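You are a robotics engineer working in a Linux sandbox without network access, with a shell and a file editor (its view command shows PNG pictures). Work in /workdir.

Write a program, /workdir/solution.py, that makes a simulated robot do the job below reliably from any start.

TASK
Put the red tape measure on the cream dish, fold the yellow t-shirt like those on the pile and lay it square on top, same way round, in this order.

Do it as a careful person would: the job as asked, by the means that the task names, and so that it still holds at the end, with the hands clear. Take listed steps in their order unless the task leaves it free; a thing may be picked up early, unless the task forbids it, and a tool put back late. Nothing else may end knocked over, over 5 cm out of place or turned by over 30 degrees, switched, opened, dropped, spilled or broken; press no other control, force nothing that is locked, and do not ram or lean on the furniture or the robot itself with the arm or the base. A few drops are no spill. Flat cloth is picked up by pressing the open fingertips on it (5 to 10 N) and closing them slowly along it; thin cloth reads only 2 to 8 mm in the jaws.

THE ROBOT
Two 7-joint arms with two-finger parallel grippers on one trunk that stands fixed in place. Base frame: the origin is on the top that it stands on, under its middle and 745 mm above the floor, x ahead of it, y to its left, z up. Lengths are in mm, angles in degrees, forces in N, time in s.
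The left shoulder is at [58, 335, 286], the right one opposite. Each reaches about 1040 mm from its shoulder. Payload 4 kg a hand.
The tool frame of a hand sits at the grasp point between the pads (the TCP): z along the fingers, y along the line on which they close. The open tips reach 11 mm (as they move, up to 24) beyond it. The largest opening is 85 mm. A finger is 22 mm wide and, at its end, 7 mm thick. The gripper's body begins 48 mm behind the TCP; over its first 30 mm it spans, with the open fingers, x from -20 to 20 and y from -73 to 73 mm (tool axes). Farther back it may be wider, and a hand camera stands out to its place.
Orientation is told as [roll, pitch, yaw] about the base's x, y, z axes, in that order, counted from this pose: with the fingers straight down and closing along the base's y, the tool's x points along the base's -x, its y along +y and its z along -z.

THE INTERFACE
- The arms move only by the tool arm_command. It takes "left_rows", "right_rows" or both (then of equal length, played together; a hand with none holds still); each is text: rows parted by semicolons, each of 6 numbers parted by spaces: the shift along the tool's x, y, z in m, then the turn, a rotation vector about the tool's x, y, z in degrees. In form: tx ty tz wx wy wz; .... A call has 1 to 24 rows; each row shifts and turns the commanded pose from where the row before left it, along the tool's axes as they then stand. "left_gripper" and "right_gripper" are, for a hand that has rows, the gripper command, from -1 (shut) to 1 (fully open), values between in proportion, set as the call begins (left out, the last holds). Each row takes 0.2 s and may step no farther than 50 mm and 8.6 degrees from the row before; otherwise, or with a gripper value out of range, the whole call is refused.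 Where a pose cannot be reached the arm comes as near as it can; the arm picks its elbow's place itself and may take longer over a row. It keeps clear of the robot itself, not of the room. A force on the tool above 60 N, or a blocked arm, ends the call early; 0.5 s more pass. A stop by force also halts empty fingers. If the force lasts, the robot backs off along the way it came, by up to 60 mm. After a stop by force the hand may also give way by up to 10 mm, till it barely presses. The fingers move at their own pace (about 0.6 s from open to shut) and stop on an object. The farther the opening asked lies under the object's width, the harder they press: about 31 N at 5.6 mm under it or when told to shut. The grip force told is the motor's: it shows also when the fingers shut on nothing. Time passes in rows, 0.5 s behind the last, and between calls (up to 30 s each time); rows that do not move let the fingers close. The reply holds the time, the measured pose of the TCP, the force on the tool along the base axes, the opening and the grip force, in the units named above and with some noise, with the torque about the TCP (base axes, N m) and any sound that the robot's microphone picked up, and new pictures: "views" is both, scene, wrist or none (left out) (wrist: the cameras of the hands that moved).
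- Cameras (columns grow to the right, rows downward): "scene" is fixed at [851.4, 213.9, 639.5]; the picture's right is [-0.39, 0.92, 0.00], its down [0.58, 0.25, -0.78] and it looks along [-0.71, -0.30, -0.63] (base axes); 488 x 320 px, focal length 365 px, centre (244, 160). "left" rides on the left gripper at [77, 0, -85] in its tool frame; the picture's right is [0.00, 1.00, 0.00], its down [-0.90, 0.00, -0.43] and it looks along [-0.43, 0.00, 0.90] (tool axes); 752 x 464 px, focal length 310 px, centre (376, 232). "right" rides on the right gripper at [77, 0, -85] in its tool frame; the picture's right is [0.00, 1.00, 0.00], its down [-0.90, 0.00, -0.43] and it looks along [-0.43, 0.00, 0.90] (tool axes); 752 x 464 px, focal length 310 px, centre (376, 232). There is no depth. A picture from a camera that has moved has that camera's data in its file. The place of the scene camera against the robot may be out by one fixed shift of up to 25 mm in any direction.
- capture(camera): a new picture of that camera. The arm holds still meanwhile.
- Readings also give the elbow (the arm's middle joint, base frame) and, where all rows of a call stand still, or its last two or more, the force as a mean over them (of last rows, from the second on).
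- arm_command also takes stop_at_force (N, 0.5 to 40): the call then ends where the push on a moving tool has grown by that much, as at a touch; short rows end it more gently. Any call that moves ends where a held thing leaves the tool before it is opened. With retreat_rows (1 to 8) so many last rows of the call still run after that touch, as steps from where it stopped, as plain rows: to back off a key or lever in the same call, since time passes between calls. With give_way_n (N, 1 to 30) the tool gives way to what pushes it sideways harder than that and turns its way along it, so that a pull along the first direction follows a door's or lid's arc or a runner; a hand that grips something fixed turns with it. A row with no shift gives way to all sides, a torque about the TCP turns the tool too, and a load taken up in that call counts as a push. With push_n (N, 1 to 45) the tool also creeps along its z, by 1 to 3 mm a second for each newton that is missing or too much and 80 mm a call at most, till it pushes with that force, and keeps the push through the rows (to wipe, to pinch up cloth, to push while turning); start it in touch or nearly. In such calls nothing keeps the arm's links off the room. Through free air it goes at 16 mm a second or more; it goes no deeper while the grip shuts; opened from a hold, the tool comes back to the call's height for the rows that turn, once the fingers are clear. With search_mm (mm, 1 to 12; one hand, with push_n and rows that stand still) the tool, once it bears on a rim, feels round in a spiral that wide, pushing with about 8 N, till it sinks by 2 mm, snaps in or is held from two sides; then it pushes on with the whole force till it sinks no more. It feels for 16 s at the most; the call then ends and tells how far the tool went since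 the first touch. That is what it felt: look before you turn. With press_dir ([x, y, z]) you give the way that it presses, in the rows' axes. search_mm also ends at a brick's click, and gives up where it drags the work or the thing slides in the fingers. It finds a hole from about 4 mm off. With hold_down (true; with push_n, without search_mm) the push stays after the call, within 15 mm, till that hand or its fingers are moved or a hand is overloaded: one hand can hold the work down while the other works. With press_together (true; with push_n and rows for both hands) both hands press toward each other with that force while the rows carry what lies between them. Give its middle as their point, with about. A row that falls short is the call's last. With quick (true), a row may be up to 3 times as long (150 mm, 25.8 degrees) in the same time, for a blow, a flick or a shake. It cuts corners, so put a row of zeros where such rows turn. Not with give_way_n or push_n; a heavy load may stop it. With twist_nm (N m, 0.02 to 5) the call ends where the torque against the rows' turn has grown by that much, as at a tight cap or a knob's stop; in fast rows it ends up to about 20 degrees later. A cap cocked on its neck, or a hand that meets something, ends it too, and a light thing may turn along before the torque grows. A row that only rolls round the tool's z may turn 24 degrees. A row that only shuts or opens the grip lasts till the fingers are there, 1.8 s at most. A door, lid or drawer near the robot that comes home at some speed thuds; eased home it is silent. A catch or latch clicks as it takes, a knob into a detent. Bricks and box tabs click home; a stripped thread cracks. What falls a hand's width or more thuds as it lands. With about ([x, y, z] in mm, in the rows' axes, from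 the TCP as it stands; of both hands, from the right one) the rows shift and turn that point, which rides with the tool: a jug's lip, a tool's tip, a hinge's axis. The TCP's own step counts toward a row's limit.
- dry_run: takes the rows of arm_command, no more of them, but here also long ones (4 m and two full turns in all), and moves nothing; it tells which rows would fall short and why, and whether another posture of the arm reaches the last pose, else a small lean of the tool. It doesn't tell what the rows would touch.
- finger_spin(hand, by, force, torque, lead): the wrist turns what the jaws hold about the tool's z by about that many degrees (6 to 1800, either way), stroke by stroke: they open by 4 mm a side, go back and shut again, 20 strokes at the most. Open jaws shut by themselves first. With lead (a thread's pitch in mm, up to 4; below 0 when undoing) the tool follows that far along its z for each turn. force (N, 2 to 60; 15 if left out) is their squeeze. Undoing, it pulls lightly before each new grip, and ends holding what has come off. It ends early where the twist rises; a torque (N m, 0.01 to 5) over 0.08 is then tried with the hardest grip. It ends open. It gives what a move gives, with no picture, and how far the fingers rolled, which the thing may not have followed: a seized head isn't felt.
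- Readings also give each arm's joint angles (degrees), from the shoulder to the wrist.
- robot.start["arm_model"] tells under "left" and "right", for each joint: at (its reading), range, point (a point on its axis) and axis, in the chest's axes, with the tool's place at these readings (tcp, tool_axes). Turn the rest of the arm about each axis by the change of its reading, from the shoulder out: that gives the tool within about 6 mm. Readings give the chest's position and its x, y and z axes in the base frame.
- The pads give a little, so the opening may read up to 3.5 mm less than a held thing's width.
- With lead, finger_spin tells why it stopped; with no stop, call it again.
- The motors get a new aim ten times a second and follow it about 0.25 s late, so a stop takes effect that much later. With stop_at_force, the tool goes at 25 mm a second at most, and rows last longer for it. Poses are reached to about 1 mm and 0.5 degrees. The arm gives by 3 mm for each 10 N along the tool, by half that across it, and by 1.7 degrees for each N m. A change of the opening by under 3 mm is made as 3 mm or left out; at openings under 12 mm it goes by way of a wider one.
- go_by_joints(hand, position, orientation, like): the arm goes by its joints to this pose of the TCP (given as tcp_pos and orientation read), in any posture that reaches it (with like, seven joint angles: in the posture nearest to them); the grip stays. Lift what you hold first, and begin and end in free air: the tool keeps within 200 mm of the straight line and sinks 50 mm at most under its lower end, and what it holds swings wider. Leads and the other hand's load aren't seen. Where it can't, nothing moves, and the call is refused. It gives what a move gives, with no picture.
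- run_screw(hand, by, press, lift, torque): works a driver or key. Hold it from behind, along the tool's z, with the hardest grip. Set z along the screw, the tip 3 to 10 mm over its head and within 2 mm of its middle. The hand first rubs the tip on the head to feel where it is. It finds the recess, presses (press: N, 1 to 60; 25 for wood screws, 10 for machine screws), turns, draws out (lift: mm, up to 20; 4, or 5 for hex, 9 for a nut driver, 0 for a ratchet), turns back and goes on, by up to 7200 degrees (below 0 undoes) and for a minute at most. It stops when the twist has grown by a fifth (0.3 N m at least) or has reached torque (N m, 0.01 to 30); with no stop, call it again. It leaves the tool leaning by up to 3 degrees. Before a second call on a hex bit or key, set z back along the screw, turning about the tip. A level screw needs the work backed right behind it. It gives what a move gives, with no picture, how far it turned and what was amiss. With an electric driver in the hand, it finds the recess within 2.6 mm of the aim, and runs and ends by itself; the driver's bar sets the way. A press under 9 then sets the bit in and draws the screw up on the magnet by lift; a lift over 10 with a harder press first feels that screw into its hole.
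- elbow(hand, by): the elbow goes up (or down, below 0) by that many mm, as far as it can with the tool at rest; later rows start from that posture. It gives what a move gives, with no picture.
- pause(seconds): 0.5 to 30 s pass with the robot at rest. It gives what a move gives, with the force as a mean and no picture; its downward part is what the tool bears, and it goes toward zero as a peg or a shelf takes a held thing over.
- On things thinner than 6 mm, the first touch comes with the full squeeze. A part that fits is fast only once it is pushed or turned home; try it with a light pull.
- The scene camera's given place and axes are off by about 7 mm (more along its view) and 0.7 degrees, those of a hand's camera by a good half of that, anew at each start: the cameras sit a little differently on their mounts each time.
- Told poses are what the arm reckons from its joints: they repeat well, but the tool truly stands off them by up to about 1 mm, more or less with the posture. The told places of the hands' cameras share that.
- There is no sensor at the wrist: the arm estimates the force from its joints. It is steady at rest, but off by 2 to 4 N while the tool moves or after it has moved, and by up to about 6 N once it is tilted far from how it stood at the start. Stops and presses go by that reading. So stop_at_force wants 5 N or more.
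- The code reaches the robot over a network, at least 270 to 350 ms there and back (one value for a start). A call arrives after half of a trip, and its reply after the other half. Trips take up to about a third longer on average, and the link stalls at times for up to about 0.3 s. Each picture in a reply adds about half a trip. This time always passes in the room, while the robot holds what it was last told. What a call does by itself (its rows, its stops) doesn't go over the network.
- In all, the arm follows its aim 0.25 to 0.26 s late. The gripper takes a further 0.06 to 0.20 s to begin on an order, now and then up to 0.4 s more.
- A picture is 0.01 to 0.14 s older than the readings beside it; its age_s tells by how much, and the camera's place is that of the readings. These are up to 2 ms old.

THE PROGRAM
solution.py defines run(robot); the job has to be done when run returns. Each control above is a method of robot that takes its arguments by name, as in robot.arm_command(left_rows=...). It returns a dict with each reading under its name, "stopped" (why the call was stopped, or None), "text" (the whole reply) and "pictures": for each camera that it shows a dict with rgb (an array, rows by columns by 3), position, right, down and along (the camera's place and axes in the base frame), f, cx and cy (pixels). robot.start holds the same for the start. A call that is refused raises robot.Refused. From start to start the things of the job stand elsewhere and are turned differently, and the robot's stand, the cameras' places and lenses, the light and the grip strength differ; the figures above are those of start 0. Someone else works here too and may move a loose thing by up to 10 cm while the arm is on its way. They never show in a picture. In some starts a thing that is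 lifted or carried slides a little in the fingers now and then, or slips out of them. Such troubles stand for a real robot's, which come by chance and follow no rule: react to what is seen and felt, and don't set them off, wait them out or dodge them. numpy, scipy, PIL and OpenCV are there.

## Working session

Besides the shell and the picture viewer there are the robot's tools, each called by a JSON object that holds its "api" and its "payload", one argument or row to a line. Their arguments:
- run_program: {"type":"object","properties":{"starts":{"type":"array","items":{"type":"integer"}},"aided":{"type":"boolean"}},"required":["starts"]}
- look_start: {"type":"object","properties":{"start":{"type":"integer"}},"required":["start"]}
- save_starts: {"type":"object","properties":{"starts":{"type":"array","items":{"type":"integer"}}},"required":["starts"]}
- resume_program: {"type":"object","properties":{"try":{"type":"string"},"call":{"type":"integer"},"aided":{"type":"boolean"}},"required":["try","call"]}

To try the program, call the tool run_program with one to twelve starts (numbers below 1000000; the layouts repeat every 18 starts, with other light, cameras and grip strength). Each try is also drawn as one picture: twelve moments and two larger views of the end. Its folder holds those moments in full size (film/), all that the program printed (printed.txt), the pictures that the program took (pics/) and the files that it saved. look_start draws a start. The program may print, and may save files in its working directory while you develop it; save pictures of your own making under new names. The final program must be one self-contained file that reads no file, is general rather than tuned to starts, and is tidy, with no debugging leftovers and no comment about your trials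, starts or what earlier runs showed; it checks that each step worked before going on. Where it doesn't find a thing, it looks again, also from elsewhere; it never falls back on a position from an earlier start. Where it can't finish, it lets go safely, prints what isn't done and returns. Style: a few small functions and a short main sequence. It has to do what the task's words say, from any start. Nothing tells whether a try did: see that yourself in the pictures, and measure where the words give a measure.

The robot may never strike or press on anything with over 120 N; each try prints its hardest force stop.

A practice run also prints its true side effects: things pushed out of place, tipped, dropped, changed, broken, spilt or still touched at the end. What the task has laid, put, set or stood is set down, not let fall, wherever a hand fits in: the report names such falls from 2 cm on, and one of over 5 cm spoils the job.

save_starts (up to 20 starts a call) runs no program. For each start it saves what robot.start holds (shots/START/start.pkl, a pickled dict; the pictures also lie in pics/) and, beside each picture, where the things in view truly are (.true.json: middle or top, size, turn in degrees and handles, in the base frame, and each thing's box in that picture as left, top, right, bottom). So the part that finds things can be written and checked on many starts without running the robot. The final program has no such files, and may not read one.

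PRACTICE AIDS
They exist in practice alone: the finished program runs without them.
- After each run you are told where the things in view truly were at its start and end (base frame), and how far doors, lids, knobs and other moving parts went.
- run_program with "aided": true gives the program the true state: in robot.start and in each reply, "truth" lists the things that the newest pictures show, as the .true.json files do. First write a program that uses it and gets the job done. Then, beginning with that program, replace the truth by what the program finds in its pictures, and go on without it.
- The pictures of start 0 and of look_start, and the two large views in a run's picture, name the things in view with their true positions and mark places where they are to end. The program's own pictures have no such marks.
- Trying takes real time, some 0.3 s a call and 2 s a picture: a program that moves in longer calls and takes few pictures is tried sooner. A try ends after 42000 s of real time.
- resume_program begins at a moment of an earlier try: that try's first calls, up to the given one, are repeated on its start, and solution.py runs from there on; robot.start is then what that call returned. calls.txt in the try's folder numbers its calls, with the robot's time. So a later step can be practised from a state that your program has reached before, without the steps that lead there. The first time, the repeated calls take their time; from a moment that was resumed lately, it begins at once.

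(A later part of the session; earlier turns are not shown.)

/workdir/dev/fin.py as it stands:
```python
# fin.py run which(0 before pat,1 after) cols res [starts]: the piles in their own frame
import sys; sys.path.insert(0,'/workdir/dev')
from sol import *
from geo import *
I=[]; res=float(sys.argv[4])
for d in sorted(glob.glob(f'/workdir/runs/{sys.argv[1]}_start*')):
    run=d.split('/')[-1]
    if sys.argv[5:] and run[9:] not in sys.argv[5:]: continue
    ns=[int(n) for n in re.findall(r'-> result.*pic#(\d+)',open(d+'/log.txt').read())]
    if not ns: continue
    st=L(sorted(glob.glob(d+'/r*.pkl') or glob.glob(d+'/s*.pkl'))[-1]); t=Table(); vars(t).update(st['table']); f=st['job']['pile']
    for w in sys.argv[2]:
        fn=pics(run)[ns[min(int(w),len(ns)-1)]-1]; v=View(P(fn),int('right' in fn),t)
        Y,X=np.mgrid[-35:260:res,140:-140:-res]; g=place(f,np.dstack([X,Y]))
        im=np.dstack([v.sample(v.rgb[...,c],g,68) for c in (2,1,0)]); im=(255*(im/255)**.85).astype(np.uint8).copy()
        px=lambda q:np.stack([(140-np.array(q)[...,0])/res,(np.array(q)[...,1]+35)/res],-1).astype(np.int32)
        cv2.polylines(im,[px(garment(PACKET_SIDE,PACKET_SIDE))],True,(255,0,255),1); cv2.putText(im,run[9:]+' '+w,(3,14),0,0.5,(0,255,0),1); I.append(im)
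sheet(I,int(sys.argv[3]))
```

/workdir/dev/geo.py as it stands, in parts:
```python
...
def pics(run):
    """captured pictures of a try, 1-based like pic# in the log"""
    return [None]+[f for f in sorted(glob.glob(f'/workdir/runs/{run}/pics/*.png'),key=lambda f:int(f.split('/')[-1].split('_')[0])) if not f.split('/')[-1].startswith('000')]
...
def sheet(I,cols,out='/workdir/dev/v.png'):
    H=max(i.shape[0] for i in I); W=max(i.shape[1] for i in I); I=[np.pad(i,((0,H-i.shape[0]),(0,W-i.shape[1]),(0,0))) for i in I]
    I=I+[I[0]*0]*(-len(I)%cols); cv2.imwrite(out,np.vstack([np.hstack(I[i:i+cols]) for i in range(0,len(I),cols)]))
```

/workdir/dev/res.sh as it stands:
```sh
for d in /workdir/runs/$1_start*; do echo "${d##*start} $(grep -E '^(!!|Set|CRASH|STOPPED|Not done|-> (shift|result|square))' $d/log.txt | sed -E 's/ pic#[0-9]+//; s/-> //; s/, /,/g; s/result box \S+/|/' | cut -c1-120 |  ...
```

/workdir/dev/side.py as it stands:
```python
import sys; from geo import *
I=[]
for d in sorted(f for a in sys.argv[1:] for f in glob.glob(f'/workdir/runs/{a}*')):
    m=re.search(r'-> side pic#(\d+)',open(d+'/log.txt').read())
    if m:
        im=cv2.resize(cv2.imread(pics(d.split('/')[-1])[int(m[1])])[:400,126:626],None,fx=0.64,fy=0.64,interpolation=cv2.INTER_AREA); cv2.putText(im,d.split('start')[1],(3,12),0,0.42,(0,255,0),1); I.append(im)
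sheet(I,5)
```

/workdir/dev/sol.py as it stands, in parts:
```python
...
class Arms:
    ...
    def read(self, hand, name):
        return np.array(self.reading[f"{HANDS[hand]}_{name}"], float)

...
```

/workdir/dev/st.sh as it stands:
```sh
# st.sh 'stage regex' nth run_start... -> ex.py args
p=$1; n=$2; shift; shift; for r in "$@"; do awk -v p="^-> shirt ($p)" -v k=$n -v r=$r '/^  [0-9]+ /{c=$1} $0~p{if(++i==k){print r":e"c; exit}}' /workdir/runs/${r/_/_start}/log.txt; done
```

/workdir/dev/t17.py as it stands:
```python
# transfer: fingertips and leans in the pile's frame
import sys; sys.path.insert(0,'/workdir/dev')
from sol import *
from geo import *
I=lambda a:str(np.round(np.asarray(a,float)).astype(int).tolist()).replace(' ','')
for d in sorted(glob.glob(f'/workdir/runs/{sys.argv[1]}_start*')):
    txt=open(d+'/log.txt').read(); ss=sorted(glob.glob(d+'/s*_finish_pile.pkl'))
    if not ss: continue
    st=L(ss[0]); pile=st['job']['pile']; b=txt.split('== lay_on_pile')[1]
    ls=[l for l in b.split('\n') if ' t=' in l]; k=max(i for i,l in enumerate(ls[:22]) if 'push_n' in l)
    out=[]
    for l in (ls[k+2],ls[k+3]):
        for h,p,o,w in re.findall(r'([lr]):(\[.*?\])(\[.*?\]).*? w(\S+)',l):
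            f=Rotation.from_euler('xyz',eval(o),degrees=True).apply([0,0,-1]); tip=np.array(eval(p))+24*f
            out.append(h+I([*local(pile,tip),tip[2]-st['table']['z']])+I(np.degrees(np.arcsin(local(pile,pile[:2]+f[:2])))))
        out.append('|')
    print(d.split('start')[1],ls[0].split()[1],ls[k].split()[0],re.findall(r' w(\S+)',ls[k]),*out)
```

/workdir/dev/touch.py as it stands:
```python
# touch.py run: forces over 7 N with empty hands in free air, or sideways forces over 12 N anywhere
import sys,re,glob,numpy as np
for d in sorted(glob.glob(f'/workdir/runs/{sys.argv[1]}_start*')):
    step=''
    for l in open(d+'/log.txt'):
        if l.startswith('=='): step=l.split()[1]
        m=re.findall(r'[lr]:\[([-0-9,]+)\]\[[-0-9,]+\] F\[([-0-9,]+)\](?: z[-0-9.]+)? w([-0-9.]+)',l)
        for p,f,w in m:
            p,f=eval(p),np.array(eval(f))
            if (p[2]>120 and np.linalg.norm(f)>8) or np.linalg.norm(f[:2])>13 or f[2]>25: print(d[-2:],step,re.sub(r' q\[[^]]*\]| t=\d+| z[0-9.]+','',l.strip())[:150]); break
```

{"api": "run_program", "payload": {
  "starts": [77,79,81,82,104,71,132,73,75,72,74,83],
  "aided": true
}}

```text
start 77: the program ran to its end; ended at 608 s after 259 calls; force stops 0; side effects: none; picture: runs/040_start77/film.png
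truly, at the start (base frame, mm): red tape measure middle [218.0, 134.0, 10.0], turned -77.0 degrees; cream dish middle [326.0, 53.0, 12.0], turned 81.0 degrees; yellow t-shirt middle [121.0, -114.0, 25.0], its own corners (two of the hem, then the upper outer ends) [[113.0, -97.0, 1.0], [95.0, -161.0, 1.0], [84.0, -202.0, 5.0], [128.0, -16.0, 1.0]], the middle of its top edge [38.0, -193.0, 1.0], 24% lying open; folded yellow t-shirt middle [446.0, 302.0, 48.0]; folded yellow t-shirt middle [441.0, 306.0, 29.0]; folded yellow t-shirt middle [443.0, 298.0, 9.0]
truly, at the end (base frame, mm): red tape measure middle [337.0, 52.0, 15.0], turned -83.0 degrees; cream dish middle [333.0, 56.0, 12.0], turned 74.0 degrees; yellow t-shirt middle [464.0, 296.0, 55.0], its own corners (two of the hem, then the upper outer ends) [[381.0, 307.0, 49.0], [412.0, 344.0, 49.0], [398.0, 256.0, 60.0], [464.0, 365.0, 52.0]], the middle of its top edge [362.0, 353.0, 58.0], 27% lying open; folded yellow t-shirt middle [446.0, 303.0, 36.0]; folded yellow t-shirt middle [440.0, 307.0, 21.0]; folded yellow t-shirt middle [443.0, 298.0, 7.0]; shallow palm tray middle [231.0, 610.0, 22.0], turned 46.0 degrees

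start 79: the program ran to its end; ended at 708 s after 297 calls; force stops 0; side effects: none; picture: runs/040_start79/film.png
truly, at the start (base frame, mm): red tape measure middle [139.0, 54.0, 8.0], turned 175.0 degrees; cream dish middle [38.0, 175.0, 10.0], turned -84.0 degrees; yellow t-shirt middle [206.0, -114.0, 24.0], its own corners (two of the hem, then the upper outer ends) [[187.0, -113.0, 0.0], [237.0, -158.0, 0.0], [268.0, -186.0, 4.0], [120.0, -65.0, -1.0]], the middle of its top edge [241.0, -224.0, 0.0], 24% lying open
truly, at the end (base frame, mm): red tape measure middle [29.0, 178.0, 13.0], turned 179.0 degrees; cream dish middle [33.0, 179.0, 10.0], turned -81.0 degrees; yellow t-shirt middle [220.0, 522.0, 54.0], its own corners (two of the hem, then the upper outer ends) [[133.0, 452.0, 50.0], [150.0, 536.0, 42.0], [172.0, 467.0, 53.0], [183.0, 551.0, 63.0]], the middle of its top edge [115.0, 514.0, 50.0], 26% lying open; folded yellow t-shirt middle [193.0, 525.0, 34.0]; folded yellow t-shirt middle [187.0, 525.0, 19.0]; folded yellow t-shirt middle [194.0, 521.0, 5.0]

start 81: the program ran to its end; ended at 582 s after 261 calls; force stops 0; side effects: none; picture: runs/040_start81/film.png
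truly, at the start (base frame, mm): red tape measure middle [401.0, 179.0, 10.0], turned 53.0 degrees; cream dish middle [253.0, 258.0, 11.0], turned -130.0 degrees; yellow t-shirt middle [257.0, -137.0, 25.0], its own corners (two of the hem, then the upper outer ends) [[247.0, -121.0, 1.0], [239.0, -187.0, 1.0], [235.0, -229.0, 5.0], [248.0, -39.0, 1.0]], the middle of its top edge [188.0, -229.0, 1.0], 24% lying open; folded yellow t-shirt middle [530.0, 435.0, 48.0]; folded yellow t-shirt middle [525.0, 439.0, 29.0]; folded yellow t-shirt middle [528.0, 431.0, 9.0]
truly, at the end (base frame, mm): red tape measure middle [258.0, 256.0, 15.0], turned 53.0 degrees; cream dish middle [253.0, 258.0, 11.0], turned -130.0 degrees; yellow t-shirt middle [553.0, 410.0, 56.0], its own corners (two of the hem, then the upper outer ends) [[446.0, 406.0, 51.0], [512.0, 474.0, 52.0], [486.0, 387.0, 56.0], [557.0, 425.0, 62.0]], the middle of its top edge [461.0, 461.0, 47.0], 25% lying open; folded yellow t-shirt middle [530.0, 435.0, 36.0]; folded yellow t-shirt middle [525.0, 439.0, 21.0]; folded yellow t-shirt middle [528.0, 431.0, 7.0]

start 82: the program ran to its end; ended at 676 s after 289 calls; force stops 0; side effects: none; picture: runs/040_start82/film.png
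truly, at the start (base frame, mm): red tape measure middle [226.0, 211.0, 9.0], turned 126.0 degrees; cream dish middle [38.0, 201.0, 11.0], turned -81.0 degrees; yellow t-shirt middle [223.0, -185.0, 25.0], its own corners (two of the hem, then the upper outer ends) [[204.0, -182.0, 0.0], [249.0, -231.0, 1.0], [279.0, -262.0, 5.0], [142.0, -127.0, 0.0]], the middle of its top edge [248.0, -297.0, 1.0], 24% lying open; folded yellow t-shirt middle [283.0, 410.0, 48.0]; folded yellow t-shirt middle [277.0, 411.0, 28.0]; folded yellow t-shirt middle [283.0, 405.0, 9.0]
truly, at the end (base frame, mm): red tape measure middle [34.0, 211.0, 14.0], turned 119.0 degrees; cream dish middle [32.0, 205.0, 11.0], turned -86.0 degrees; yellow t-shirt middle [316.0, 419.0, 50.0], its own corners (two of the hem, then the upper outer ends) [[232.0, 389.0, 50.0], [223.0, 441.0, 48.0], [300.0, 364.0, 53.0], [273.0, 458.0, 49.0]], the middle of its top edge [210.0, 405.0, 50.0], 27% lying open; folded yellow t-shirt middle [283.0, 409.0, 35.0]; folded yellow t-shirt middle [276.0, 410.0, 20.0]; folded yellow t-shirt middle [282.0, 405.0, 6.0]

start 104: the program ran to its end; ended at 752 s after 329 calls; force stops 0; side effects: none; picture: runs/040_start104/film.png
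truly, at the start (base frame, mm): red tape measure middle [442.0, 143.0, 5.0], turned 94.0 degrees; cream dish middle [334.0, 482.0, 6.0], turned 128.0 degrees; yellow t-shirt middle [119.0, -135.0, 20.0], its own corners (two of the hem, then the upper outer ends) [[111.0, -118.0, -4.0], [98.0, -184.0, -4.0], [90.0, -225.0, 0.0], [119.0, -36.0, -4.0]], the middle of its top edge [43.0, -221.0, -4.0], 24% lying open; folded yellow t-shirt middle [565.0, 365.0, 43.0]; folded yellow t-shirt middle [561.0, 370.0, 24.0]; folded yellow t-shirt middle [562.0, 362.0, 4.0]
truly, at the end (base frame, mm): red tape measure middle [336.0, 479.0, 10.0], turned 94.0 degrees; cream dish middle [334.0, 482.0, 6.0], turned 128.0 degrees; yellow t-shirt middle [591.0, 336.0, 43.0], its own corners (two of the hem, then the upper outer ends) [[519.0, 362.0, 41.0], [573.0, 409.0, 41.0], [529.0, 345.0, 51.0], [580.0, 410.0, 45.0]], the middle of its top edge [498.0, 424.0, 48.0], 30% lying open; folded yellow t-shirt middle [565.0, 365.0, 30.0]; folded yellow t-shirt middle [560.0, 371.0, 16.0]; folded yellow t-shirt middle [561.0, 362.0, 2.0]

start 71: the program ran to its end; ended at 703 s after 303 calls; force stops 0; side effects: none; picture: runs/040_start71/film.png
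truly, at the start (base frame, mm): red tape measure middle [94.0, -175.0, 8.0], turned 144.0 degrees; cream dish middle [504.0, -161.0, 10.0], turned 139.0 degrees; yellow t-shirt middle [200.0, 107.0, 24.0], its own corners (two of the hem, then the upper outer ends) [[215.0, 95.0, 0.0], [200.0, 160.0, 0.0], [190.0, 201.0, 4.0], [241.0, 17.0, -1.0]], the middle of its top edge [234.0, 217.0, 0.0], 24% lying open; shallow palm tray middle [615.0, -548.0, 21.0], turned -88.0 degrees; folded yellow t-shirt middle [190.0, -509.0, 47.0]
truly, at the end (base frame, mm): red tape measure middle [502.0, -161.0, 13.0], turned 144.0 degrees; cream dish middle [504.0, -162.0, 10.0], turned 139.0 degrees; yellow t-shirt middle [185.0, -504.0, 70.0], its own corners (two of the hem, then the upper outer ends) [[266.0, -462.0, 71.0], [267.0, -529.0, 74.0], [220.0, -520.0, 65.0], [207.0, -500.0, 55.0]], the middle of its top edge [223.0, -486.0, 85.0], 21% lying open; folded yellow t-shirt middle [190.0, -510.0, 45.0]; folded yellow t-shirt middle [196.0, -511.0, 26.0]; folded yellow t-shirt middle [190.0, -505.0, 7.0]

start 132: the program ran to its end; ended at 524 s after 217 calls; force stops 0; side effects: none; picture: runs/040_start132/film.png
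truly, at the start (base frame, mm): red tape measure middle [431.0, 170.0, 7.0], turned -95.0 degrees; cream dish middle [391.0, 440.0, 8.0], turned 99.0 degrees; yellow t-shirt middle [258.0, -141.0, 22.0], its own corners (two of the hem, then the upper outer ends) [[256.0, -123.0, -2.0], [221.0, -179.0, -2.0], [199.0, -215.0, 2.0], [293.0, -49.0, -2.0]], the middle of its top edge [156.0, -195.0, -2.0], 24% lying open; shallow palm tray middle [528.0, 661.0, 19.0], turned 37.0 degrees; folded yellow t-shirt middle [732.0, 282.0, 45.0]; folded yellow t-shirt middle [730.0, 288.0, 26.0]; folded yellow t-shirt middle [727.0, 280.0, 6.0]
truly, at the end (base frame, mm): red tape measure middle [393.0, 437.0, 12.0], turned -97.0 degrees; cream dish middle [391.0, 440.0, 8.0], turned 99.0 degrees; yellow t-shirt middle [746.0, 252.0, 48.0], its own corners (two of the hem, then the upper outer ends) [[666.0, 313.0, 42.0], [746.0, 334.0, 42.0], [692.0, 241.0, 52.0], [767.0, 316.0, 51.0]], the middle of its top edge [698.0, 355.0, 47.0], 27% lying open; shallow palm tray middle [528.0, 661.0, 19.0], turned 37.0 degrees

start 73: the program ran to its end; ended at 560 s after 248 calls; force stops 0; side effects: none; picture: runs/040_start73/film.png
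truly, at the start (base frame, mm): red tape measure middle [450.0, 95.0, 4.0], turned -93.0 degrees; cream dish middle [339.0, 229.0, 6.0], turned -112.0 degrees; yellow t-shirt middle [207.0, -80.0, 19.0], its own corners (two of the hem, then the upper outer ends) [[205.0, -61.0, -5.0], [171.0, -119.0, -5.0], [150.0, -156.0, -1.0], [239.0, 14.0, -5.0]], the middle of its top edge [107.0, -137.0, -5.0], 23% lying open; folded yellow t-shirt middle [603.0, 283.0, 42.0]; folded yellow t-shirt middle [600.0, 289.0, 23.0]; folded yellow t-shirt middle [599.0, 280.0, 3.0]
truly, at the end (base frame, mm): red tape measure middle [347.0, 228.0, 9.0], turned -87.0 degrees; cream dish middle [344.0, 230.0, 6.0], turned -109.0 degrees; yellow t-shirt middle [617.0, 259.0, 50.0], its own corners (two of the hem, then the upper outer ends) [[544.0, 301.0, 43.0], [592.0, 331.0, 44.0], [544.0, 266.0, 50.0], [642.0, 316.0, 56.0]], the middle of its top edge [547.0, 350.0, 49.0], 26% lying open; shallow palm tray middle [459.0, 621.0, 16.0], turned 37.0 degrees; folded yellow t-shirt middle [602.0, 283.0, 30.0]; folded yellow t-shirt middle [599.0, 289.0, 15.0]; folded yellow t-shirt middle [599.0, 280.0, 1.0]

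start 75: the program ran to its end; ended at 536 s after 231 calls; force stops 0; side effects: none; picture: runs/040_start75/film.png
truly, at the start (base frame, mm): red tape measure middle [372.0, -95.0, 8.0], turned 83.0 degrees; cream dish middle [353.0, 138.0, 10.0], turned 109.0 degrees; yellow t-shirt middle [199.0, -105.0, 24.0], its own corners (two of the hem, then the upper outer ends) [[193.0, -88.0, -1.0], [170.0, -150.0, -1.0], [156.0, -190.0, 3.0], [214.0, -8.0, -1.0]], the middle of its top edge [111.0, -179.0, -1.0], 24% lying open; folded yellow t-shirt middle [557.0, 324.0, 46.0]; folded yellow t-shirt middle [553.0, 329.0, 27.0]; folded yellow t-shirt middle [555.0, 321.0, 7.0]
truly, at the end (base frame, mm): red tape measure middle [355.0, 144.0, 13.0], turned 83.0 degrees; cream dish middle [353.0, 140.0, 10.0], turned 110.0 degrees; yellow t-shirt middle [586.0, 284.0, 56.0], its own corners (two of the hem, then the upper outer ends) [[504.0, 315.0, 49.0], [644.0, 310.0, 43.0], [519.0, 268.0, 69.0], [593.0, 360.0, 54.0]], the middle of its top edge [496.0, 373.0, 50.0], 25% lying open; folded yellow t-shirt middle [558.0, 324.0, 35.0]; folded yellow t-shirt middle [553.0, 329.0, 20.0]; folded yellow t-shirt middle [554.0, 321.0, 5.0]; shallow palm tray middle [453.0, 625.0, 20.0], turned 37.0 degrees

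start 72: the program ran to its end; ended at 673 s after 290 calls; force stops 0; side effects: none; picture: runs/040_start72/film.png
truly, at the start (base frame, mm): red tape measure middle [476.0, 21.0, 5.0], turned -172.0 degrees; cream dish middle [348.0, 204.0, 7.0], turned 157.0 degrees; yellow t-shirt middle [255.0, -157.0, 20.0], its own corners (two of the hem, then the upper outer ends) [[254.0, -138.0, -4.0], [213.0, -191.0, -4.0], [188.0, -225.0, 0.0], [299.0, -69.0, -4.0]], the middle of its top edge [148.0, -200.0, -4.0], 24% lying open
truly, at the end (base frame, mm): red tape measure middle [349.0, 213.0, 10.0], turned 179.0 degrees; cream dish middle [351.0, 207.0, 7.0], turned 150.0 degrees; yellow t-shirt middle [708.0, 265.0, 65.0], its own corners (two of the hem, then the upper outer ends) [[637.0, 297.0, 61.0], [676.0, 332.0, 59.0], [656.0, 262.0, 70.0], [716.0, 344.0, 64.0]], the middle of its top edge [625.0, 349.0, 58.0], 26% lying open; folded yellow t-shirt middle [688.0, 295.0, 41.0]; folded yellow t-shirt middle [685.0, 299.0, 23.0]; folded yellow t-shirt middle [685.0, 291.0, 4.0]

start 74: the program ran to its end; ended at 532 s after 232 calls; force stops 0; side effects: none; picture: runs/040_start74/film.png
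truly, at the start (base frame, mm): red tape measure middle [329.0, 73.0, 2.0], turned 110.0 degrees; cream dish middle [439.0, 384.0, 4.0], turned 151.0 degrees; yellow t-shirt middle [206.0, -153.0, 17.0], its own corners (two of the hem, then the upper outer ends) [[203.0, -134.0, -7.0], [170.0, -193.0, -7.0], [150.0, -230.0, -3.0], [236.0, -59.0, -7.0]], the middle of its top edge [107.0, -212.0, -7.0], 24% lying open; folded yellow t-shirt middle [628.0, 213.0, 40.0]; folded yellow t-shirt middle [624.0, 218.0, 21.0]; folded yellow t-shirt middle [624.0, 210.0, 1.0]; shallow palm tray middle [455.0, 630.0, 14.0], turned 35.0 degrees
truly, at the end (base frame, mm): red tape measure middle [437.0, 386.0, 7.0], turned 110.0 degrees; cream dish middle [439.0, 384.0, 4.0], turned 151.0 degrees; yellow t-shirt middle [651.0, 184.0, 48.0], its own corners (two of the hem, then the upper outer ends) [[567.0, 214.0, 41.0], [617.0, 230.0, 49.0], [583.0, 160.0, 59.0], [673.0, 246.0, 53.0]], the middle of its top edge [568.0, 271.0, 46.0], 26% lying open; shallow palm tray middle [455.0, 630.0, 14.0], turned 35.0 degrees; folded yellow t-shirt middle [628.0, 213.0, 29.0]

start 83: the program ran to its end; ended at 633 s after 272 calls; force stops 0; side effects: none; picture: runs/040_start83/film.png
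truly, at the start (base frame, mm): red tape measure middle [388.0, -2.0, 3.0], turned -95.0 degrees; cream dish middle [330.0, 186.0, 4.0], turned 43.0 degrees; yellow t-shirt middle [182.0, -80.0, 18.0], its own corners (two of the hem, then the upper outer ends) [[169.0, -65.0, -6.0], [170.0, -132.0, -6.0], [171.0, -174.0, -2.0], [161.0, 17.0, -7.0]], the middle of its top edge [125.0, -180.0, -6.0], 24% lying open; folded yellow t-shirt middle [587.0, 361.0, 41.0]; folded yellow t-shirt middle [583.0, 365.0, 21.0]; folded yellow t-shirt middle [585.0, 357.0, 2.0]
truly, at the end (base frame, mm): red tape measure middle [334.0, 185.0, 8.0], turned -79.0 degrees; cream dish middle [331.0, 187.0, 4.0], turned 43.0 degrees; yellow t-shirt middle [608.0, 330.0, 46.0], its own corners (two of the hem, then the upper outer ends) [[524.0, 346.0, 37.0], [660.0, 334.0, 50.0], [538.0, 343.0, 42.0], [606.0, 372.0, 40.0]], the middle of its top edge [497.0, 398.0, 44.0], 26% lying open; folded yellow t-shirt middle [587.0, 361.0, 27.0]; folded yellow t-shirt middle [581.0, 365.0, 13.0]; folded yellow t-shirt middle [585.0, 357.0, -1.0]; shallow palm tray middle [347.0, 658.0, 15.0], turned 47.0 degrees
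```

```bash
cd /workdir/dev; bash res.sh 040 | sed -E 's/own \S+ top/top/' ; python3 touch.py 040; python3 fin.py 040 1 12 2.1; cp v.png /tmp/a.png; python3 t12.py '040_*'; cp v.png /tmp/b.png; sed -i 's/fx=0.64,fy=0.64/fx=0.532,fy=0.532/; s/sheet(I,5)/sheet(I,6)/' side.py; python3 side.py 040; cat > vs.py <<'EOF'
import cv2,sys,numpy as np
I=[cv2.imread(f) for f in sys.argv[1:]]; w=max(i.shape[1] for i in I)
cv2.imwrite('/workdir/dev/v.png',np.vstack([np.pad(i,((0,0),(0,w-i.shape[1]),(0,0))) for i in I]))
EOF
python3 vs.py /tmp/a.png v.png /tmp/b.png
```

```text
104 !! [12,(204,165,125,50)] Setback: no cloth under the hand shift [-1,-6] | neck [6,13] top 105 under [1,-1] | neck [0,19] own [[32,76],[-39,84],[37,95],[-45,89]] top 70 under [0,0] square True 
132 !! [12,(204,165,125,50)] shift [-2,-1] | neck [-10,22] top 98 under [0,0] | neck [-7,30] own [[41,52],[-39,71],[52,127],[-49,96]] top 70 under [0,-1] square True 
71 !! [(16,),12] shift [0,-6] | neck [21,78] top 125 under [-1,0] STOPPED BY HOOK 
72 !! [] shift [-4,-1] | neck [3,24] top 96 under [0,-1] STOPPED BY HOOK 
73 !! [] shift [-4,-10] | neck [6,20] top 103 under [1,-1] | neck [4,22] own [[35,60],[-22,64],[55,89],[-53,106]] top 77 under [1,-1] square True 
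74 !! [] shift [-9,-5] | neck [-8,74] top 124 under [0,0] | neck [1,27] own [[41,68],[-7,91],[66,119],[-59,117]] top 82 under [0,0] square True 
75 !! [(16,),12] shift [-11,-4] | neck [-4,22] top 109 under [-1,1] | neck [-2,30] own [[39,72],[-43,185],[67,112],[-51,114]] top 83 under [-1,1] square True 
77 !! [(16,),12] shift [-3,-3] | neck [-5,17] top 120 under [-1,-1] | neck [0,14] own [[28,53],[-19,60],[63,94],[-64,94]] top 77 under [-1,0] square True 
79 !! [(16,),12] shift [-1,-2] | neck [-9,29] top 108 under [0,-1] | neck [-4,27] own [[60,34],[-20,65],[52,75],[-29,100]] top 81 under [0,-1] square True 
81 !! [] shift [7,0] | neck [6,30] top 101 under [-1,-1] | neck [12,35] own [[66,50],[-26,72],[62,94],[-7,136]] top 82 under [0,0] square True 
82 !! [12,(204,165,125,50)] shift [4,-11] | neck [-8,71] top 110 under [0,0] | neck [5,35] own [[21,58],[-31,48],[45,126],[-49,97]] top 78 under [1,0] square True 
83 !! [12,(204,165,125,50)] Setback: the tape measure was missed shift [-4,-9] | neck [8,5] top 119 under [0,0] | neck [8,11] own [[41,60],[-13,185],[37,73],[-21,120]] top 87 under [0,0] square True 
71 lay_on_pile 291  l:[262,158,28][-10,-16,75] F[-1,2,15] w25.2 r:[217,23,24][3,-22,74] F[-14,4,17] w27.3 push_n
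71 lay_on_pile 294  l:[116,-431,255][44,22,100] F[-9,-13,-4] w8.0 r:[38,-580,263][5,-1,92] F[10,12,1] w4.9
73 lay_on_pile 220  l:[460,-45,17][-5,-8,-137] F[6,-2,14] w55.9 r:[352,-135,17][-6,2,-138] F[-3,-2,27] w55.2 push_n
```

View /workdir/dev/v.png

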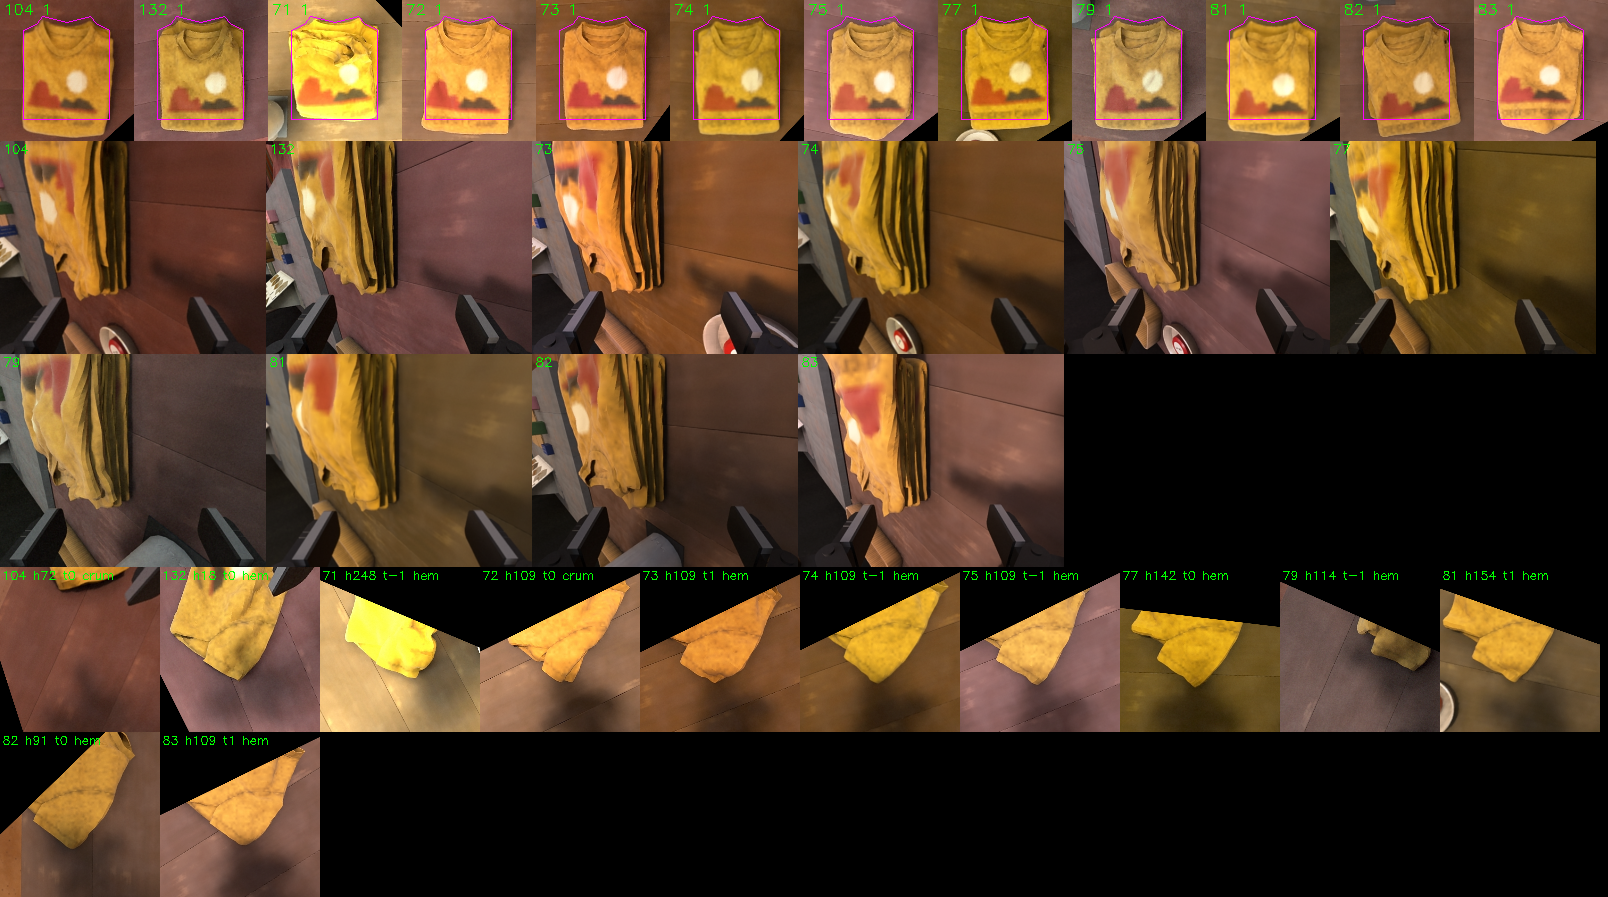

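```bash
cd /workdir/dev; for d in ../runs/040_*; do echo ${d##*start} $(grep 'result box' $d/log.txt | tail -1 | awk '{print $4}'); done; python3 t11.py 040 | sed -E 's/ \[[^ ]*\] pulled/ pulled/; s/relS \S+ //'; python3 t17.py 040 | sed -E 's/\| l\[-?7.,8.,7.\]\[-?[0-9],3.\]/|/'; python3 fin.py 040 0 8 1.4 71 74 82 77 83; cp v.png /tmp/a.png;  R=160 python3 ex.py 6 1.2 $(bash st.sh packet 1 040_75 040_83 040_71 040_74 040_82 040_104); cp v.png /tmp/b.png; python3 - <<'EOF'
from geo import *
a=[]
for s in (104,72):
    u=open(f'../runs/040_start{s}/log.txt').read().split('== unfold')[1]; ns=[int(n) for n in re.findall(r'pic#(\d+)',u)][1:3]
    a+=[pics(f'040_start{s}')[i] for i in ns]
sheet([cv2.resize(cv2.imread(f),(400,247),interpolation=cv2.INTER_AREA) for f in a],4)
EOF
python3 vs.py /tmp/a.png /tmp/b.png v.png
```

```text
104 [[-97,44],[92,34],[95,239],[-74,251]]
132 [[-48,15],[87,37],[87,231],[-87,241]]
71 [[-85,204],[-57,40],[87,29],[77,197]]
72 [[-80,244],[-80,41],[90,28],[92,231]]
73 [[-84,29],[83,30],[77,231],[-85,232]]
74 [[-86,240],[-76,29],[79,36],[76,242]]
75 [[-67,223],[-86,37],[90,42],[89,234]]
77 [[-92,222],[-86,19],[82,21],[71,235]]
79 [[-81,220],[-84,29],[102,39],[94,221]]
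81 [[-73,237],[-71,36],[99,47],[92,228]]
82 [[-116,222],[-73,27],[93,58],[59,249]]
83 [[-51,225],[-90,31],[79,13],[85,228]]
04 pulled [-7,47] strip hem pinch [[82,407],[-70,408]] | rel [[74,92],[-72,92]] pinch [[73,41],[-73,40]] hem [[-37,80],[34,82]] neck [-8,-9] turn 0
32 pulled [-5,7] strip hem pinch [[66,410],[-80,408]] | rel [[74,83],[-71,71]] pinch [[71,40],[-73,40]] hem [[-46,63],[41,66]] neck [8,-1] turn -5
71 pulled [1,60] strip hem pinch [[-72,412],[70,408]] | rel [[-75,92],[71,89]] pinch [[-66,40],[78,45]] hem [[-30,58],[39,62]] neck [-1,2] turn 1
72 pulled [-3,67] strip hem pinch [[82,412],[-68,401]] | rel [[71,90],[-74,95]] pinch [[73,41],[-71,39]] hem [[-29,71],[24,75]] neck [-7,0] turn 2
73 pulled [4,67] strip hem pinch [[77,407],[-72,407]] | rel [[71,86],[-75,91]] pinch [[72,40],[-72,41]] hem [[-31,61],[26,61]] neck [0,1] turn 1
74 pulled [-4,50] strip hem pinch [[77,404],[-70,401]] | rel [[71,84],[-75,83]] pinch [[71,40],[-74,40]] hem [[-40,58],[13,72]] neck [3,-10] turn 0
75 pulled [-7,67] strip hem pinch [[77,408],[-72,407]] | rel [[73,92],[-74,92]] pinch [[70,41],[-74,41]] hem [[-40,62],[19,84]] neck [2,-1] turn 0
77 pulled [0,62] strip hem pinch [[82,405],[-70,399]] | rel [[74,87],[-73,87]] pinch [[70,39],[-73,40]] hem [[-30,50],[27,57]] neck [-1,-11] turn 0
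79 pulled [3,-6] strip hem pinch [[75,400],[-68,409]] | rel [[80,87],[-62,90]] pinch [[78,40],[-64,42]] hem [[-43,47],[32,60]] neck [12,1] turn 1
81 pulled [10,80] strip hem pinch [[78,407],[-69,411]] | rel [[76,93],[-68,107]] pinch [[71,41],[-71,40]] hem [[-63,47],[34,58]] neck [0,6] turn 6
82 pulled [5,46] strip hem pinch [[68,417],[-77,406]] | rel [[70,80],[-74,81]] pinch [[68,40],[-84,39]] hem [[-19,56],[30,55]] neck [7,1] turn 1
83 pulled [-6,60] strip hem pinch [[79,408],[-72,406]] | rel [[71,82],[-73,83]] pinch [[72,40],[-73,40]] hem [[-44,64],[31,97]] neck [-14,-12] turn 0
104 283 295 ['6.8', '8.0'] l[-70,272,244][-3,2] r[70,271,244][-21,4] | r[70,85,76][-23,25] |
132 172 183 ['7.2', '7.6'] l[-72,271,245][-18,22] r[72,271,246][-26,-6] | r[68,85,80][-38,21] |
71 269 292 ['8.4', '4.9'] l[69,199,242][-22,40] r[-68,267,242][1,5] | l[73,76,76][-22,28] r[-76,86,74][-1,36] |
72 270 281 ['4.9', '7.3'] l[-69,271,244][-16,18] r[71,271,245][-30,3] | r[69,86,77][-22,30] |
73 210 222 ['7.6', '8.8'] l[-71,269,245][-1,11] r[72,272,245][-13,-2] | r[70,84,76][-21,29] |
74 193 205 ['7.1', '8.8'] l[-71,270,245][-5,16] r[72,272,246][-14,-1] | r[70,84,77][-7,33] |
75 175 194 ['7.2', '6.8'] l[-72,271,244][-1,3] r[71,271,246][-19,4] | r[72,86,75][-12,31] |
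77 203 221 ['10.0', '9.2'] l[-71,271,246][3,-1] r[72,272,245][-6,2] | r[71,84,74][-4,32] |
79 245 266 ['8.8', '7.5'] l[-72,268,244][0,0] r[69,267,239][-30,16] | l[-71,86,73][0,18] r[72,90,74][-16,3] |
81 221 233 ['8.1', '8.1'] l[-70,272,244][1,0] r[71,270,244][-30,8] | r[69,88,78][-26,30] |
82 230 244 ['8.2', '3.5'] l[-71,271,245][14,-5] r[72,273,246][-18,8] | l[-71,85,75][1,4] r[70,86,76][-26,25] |
83 226 238 ['7.0', '9.4'] l[-71,270,245][-4,8] r[71,270,246][-29,9] | r[71,86,73][-14,33] |
```

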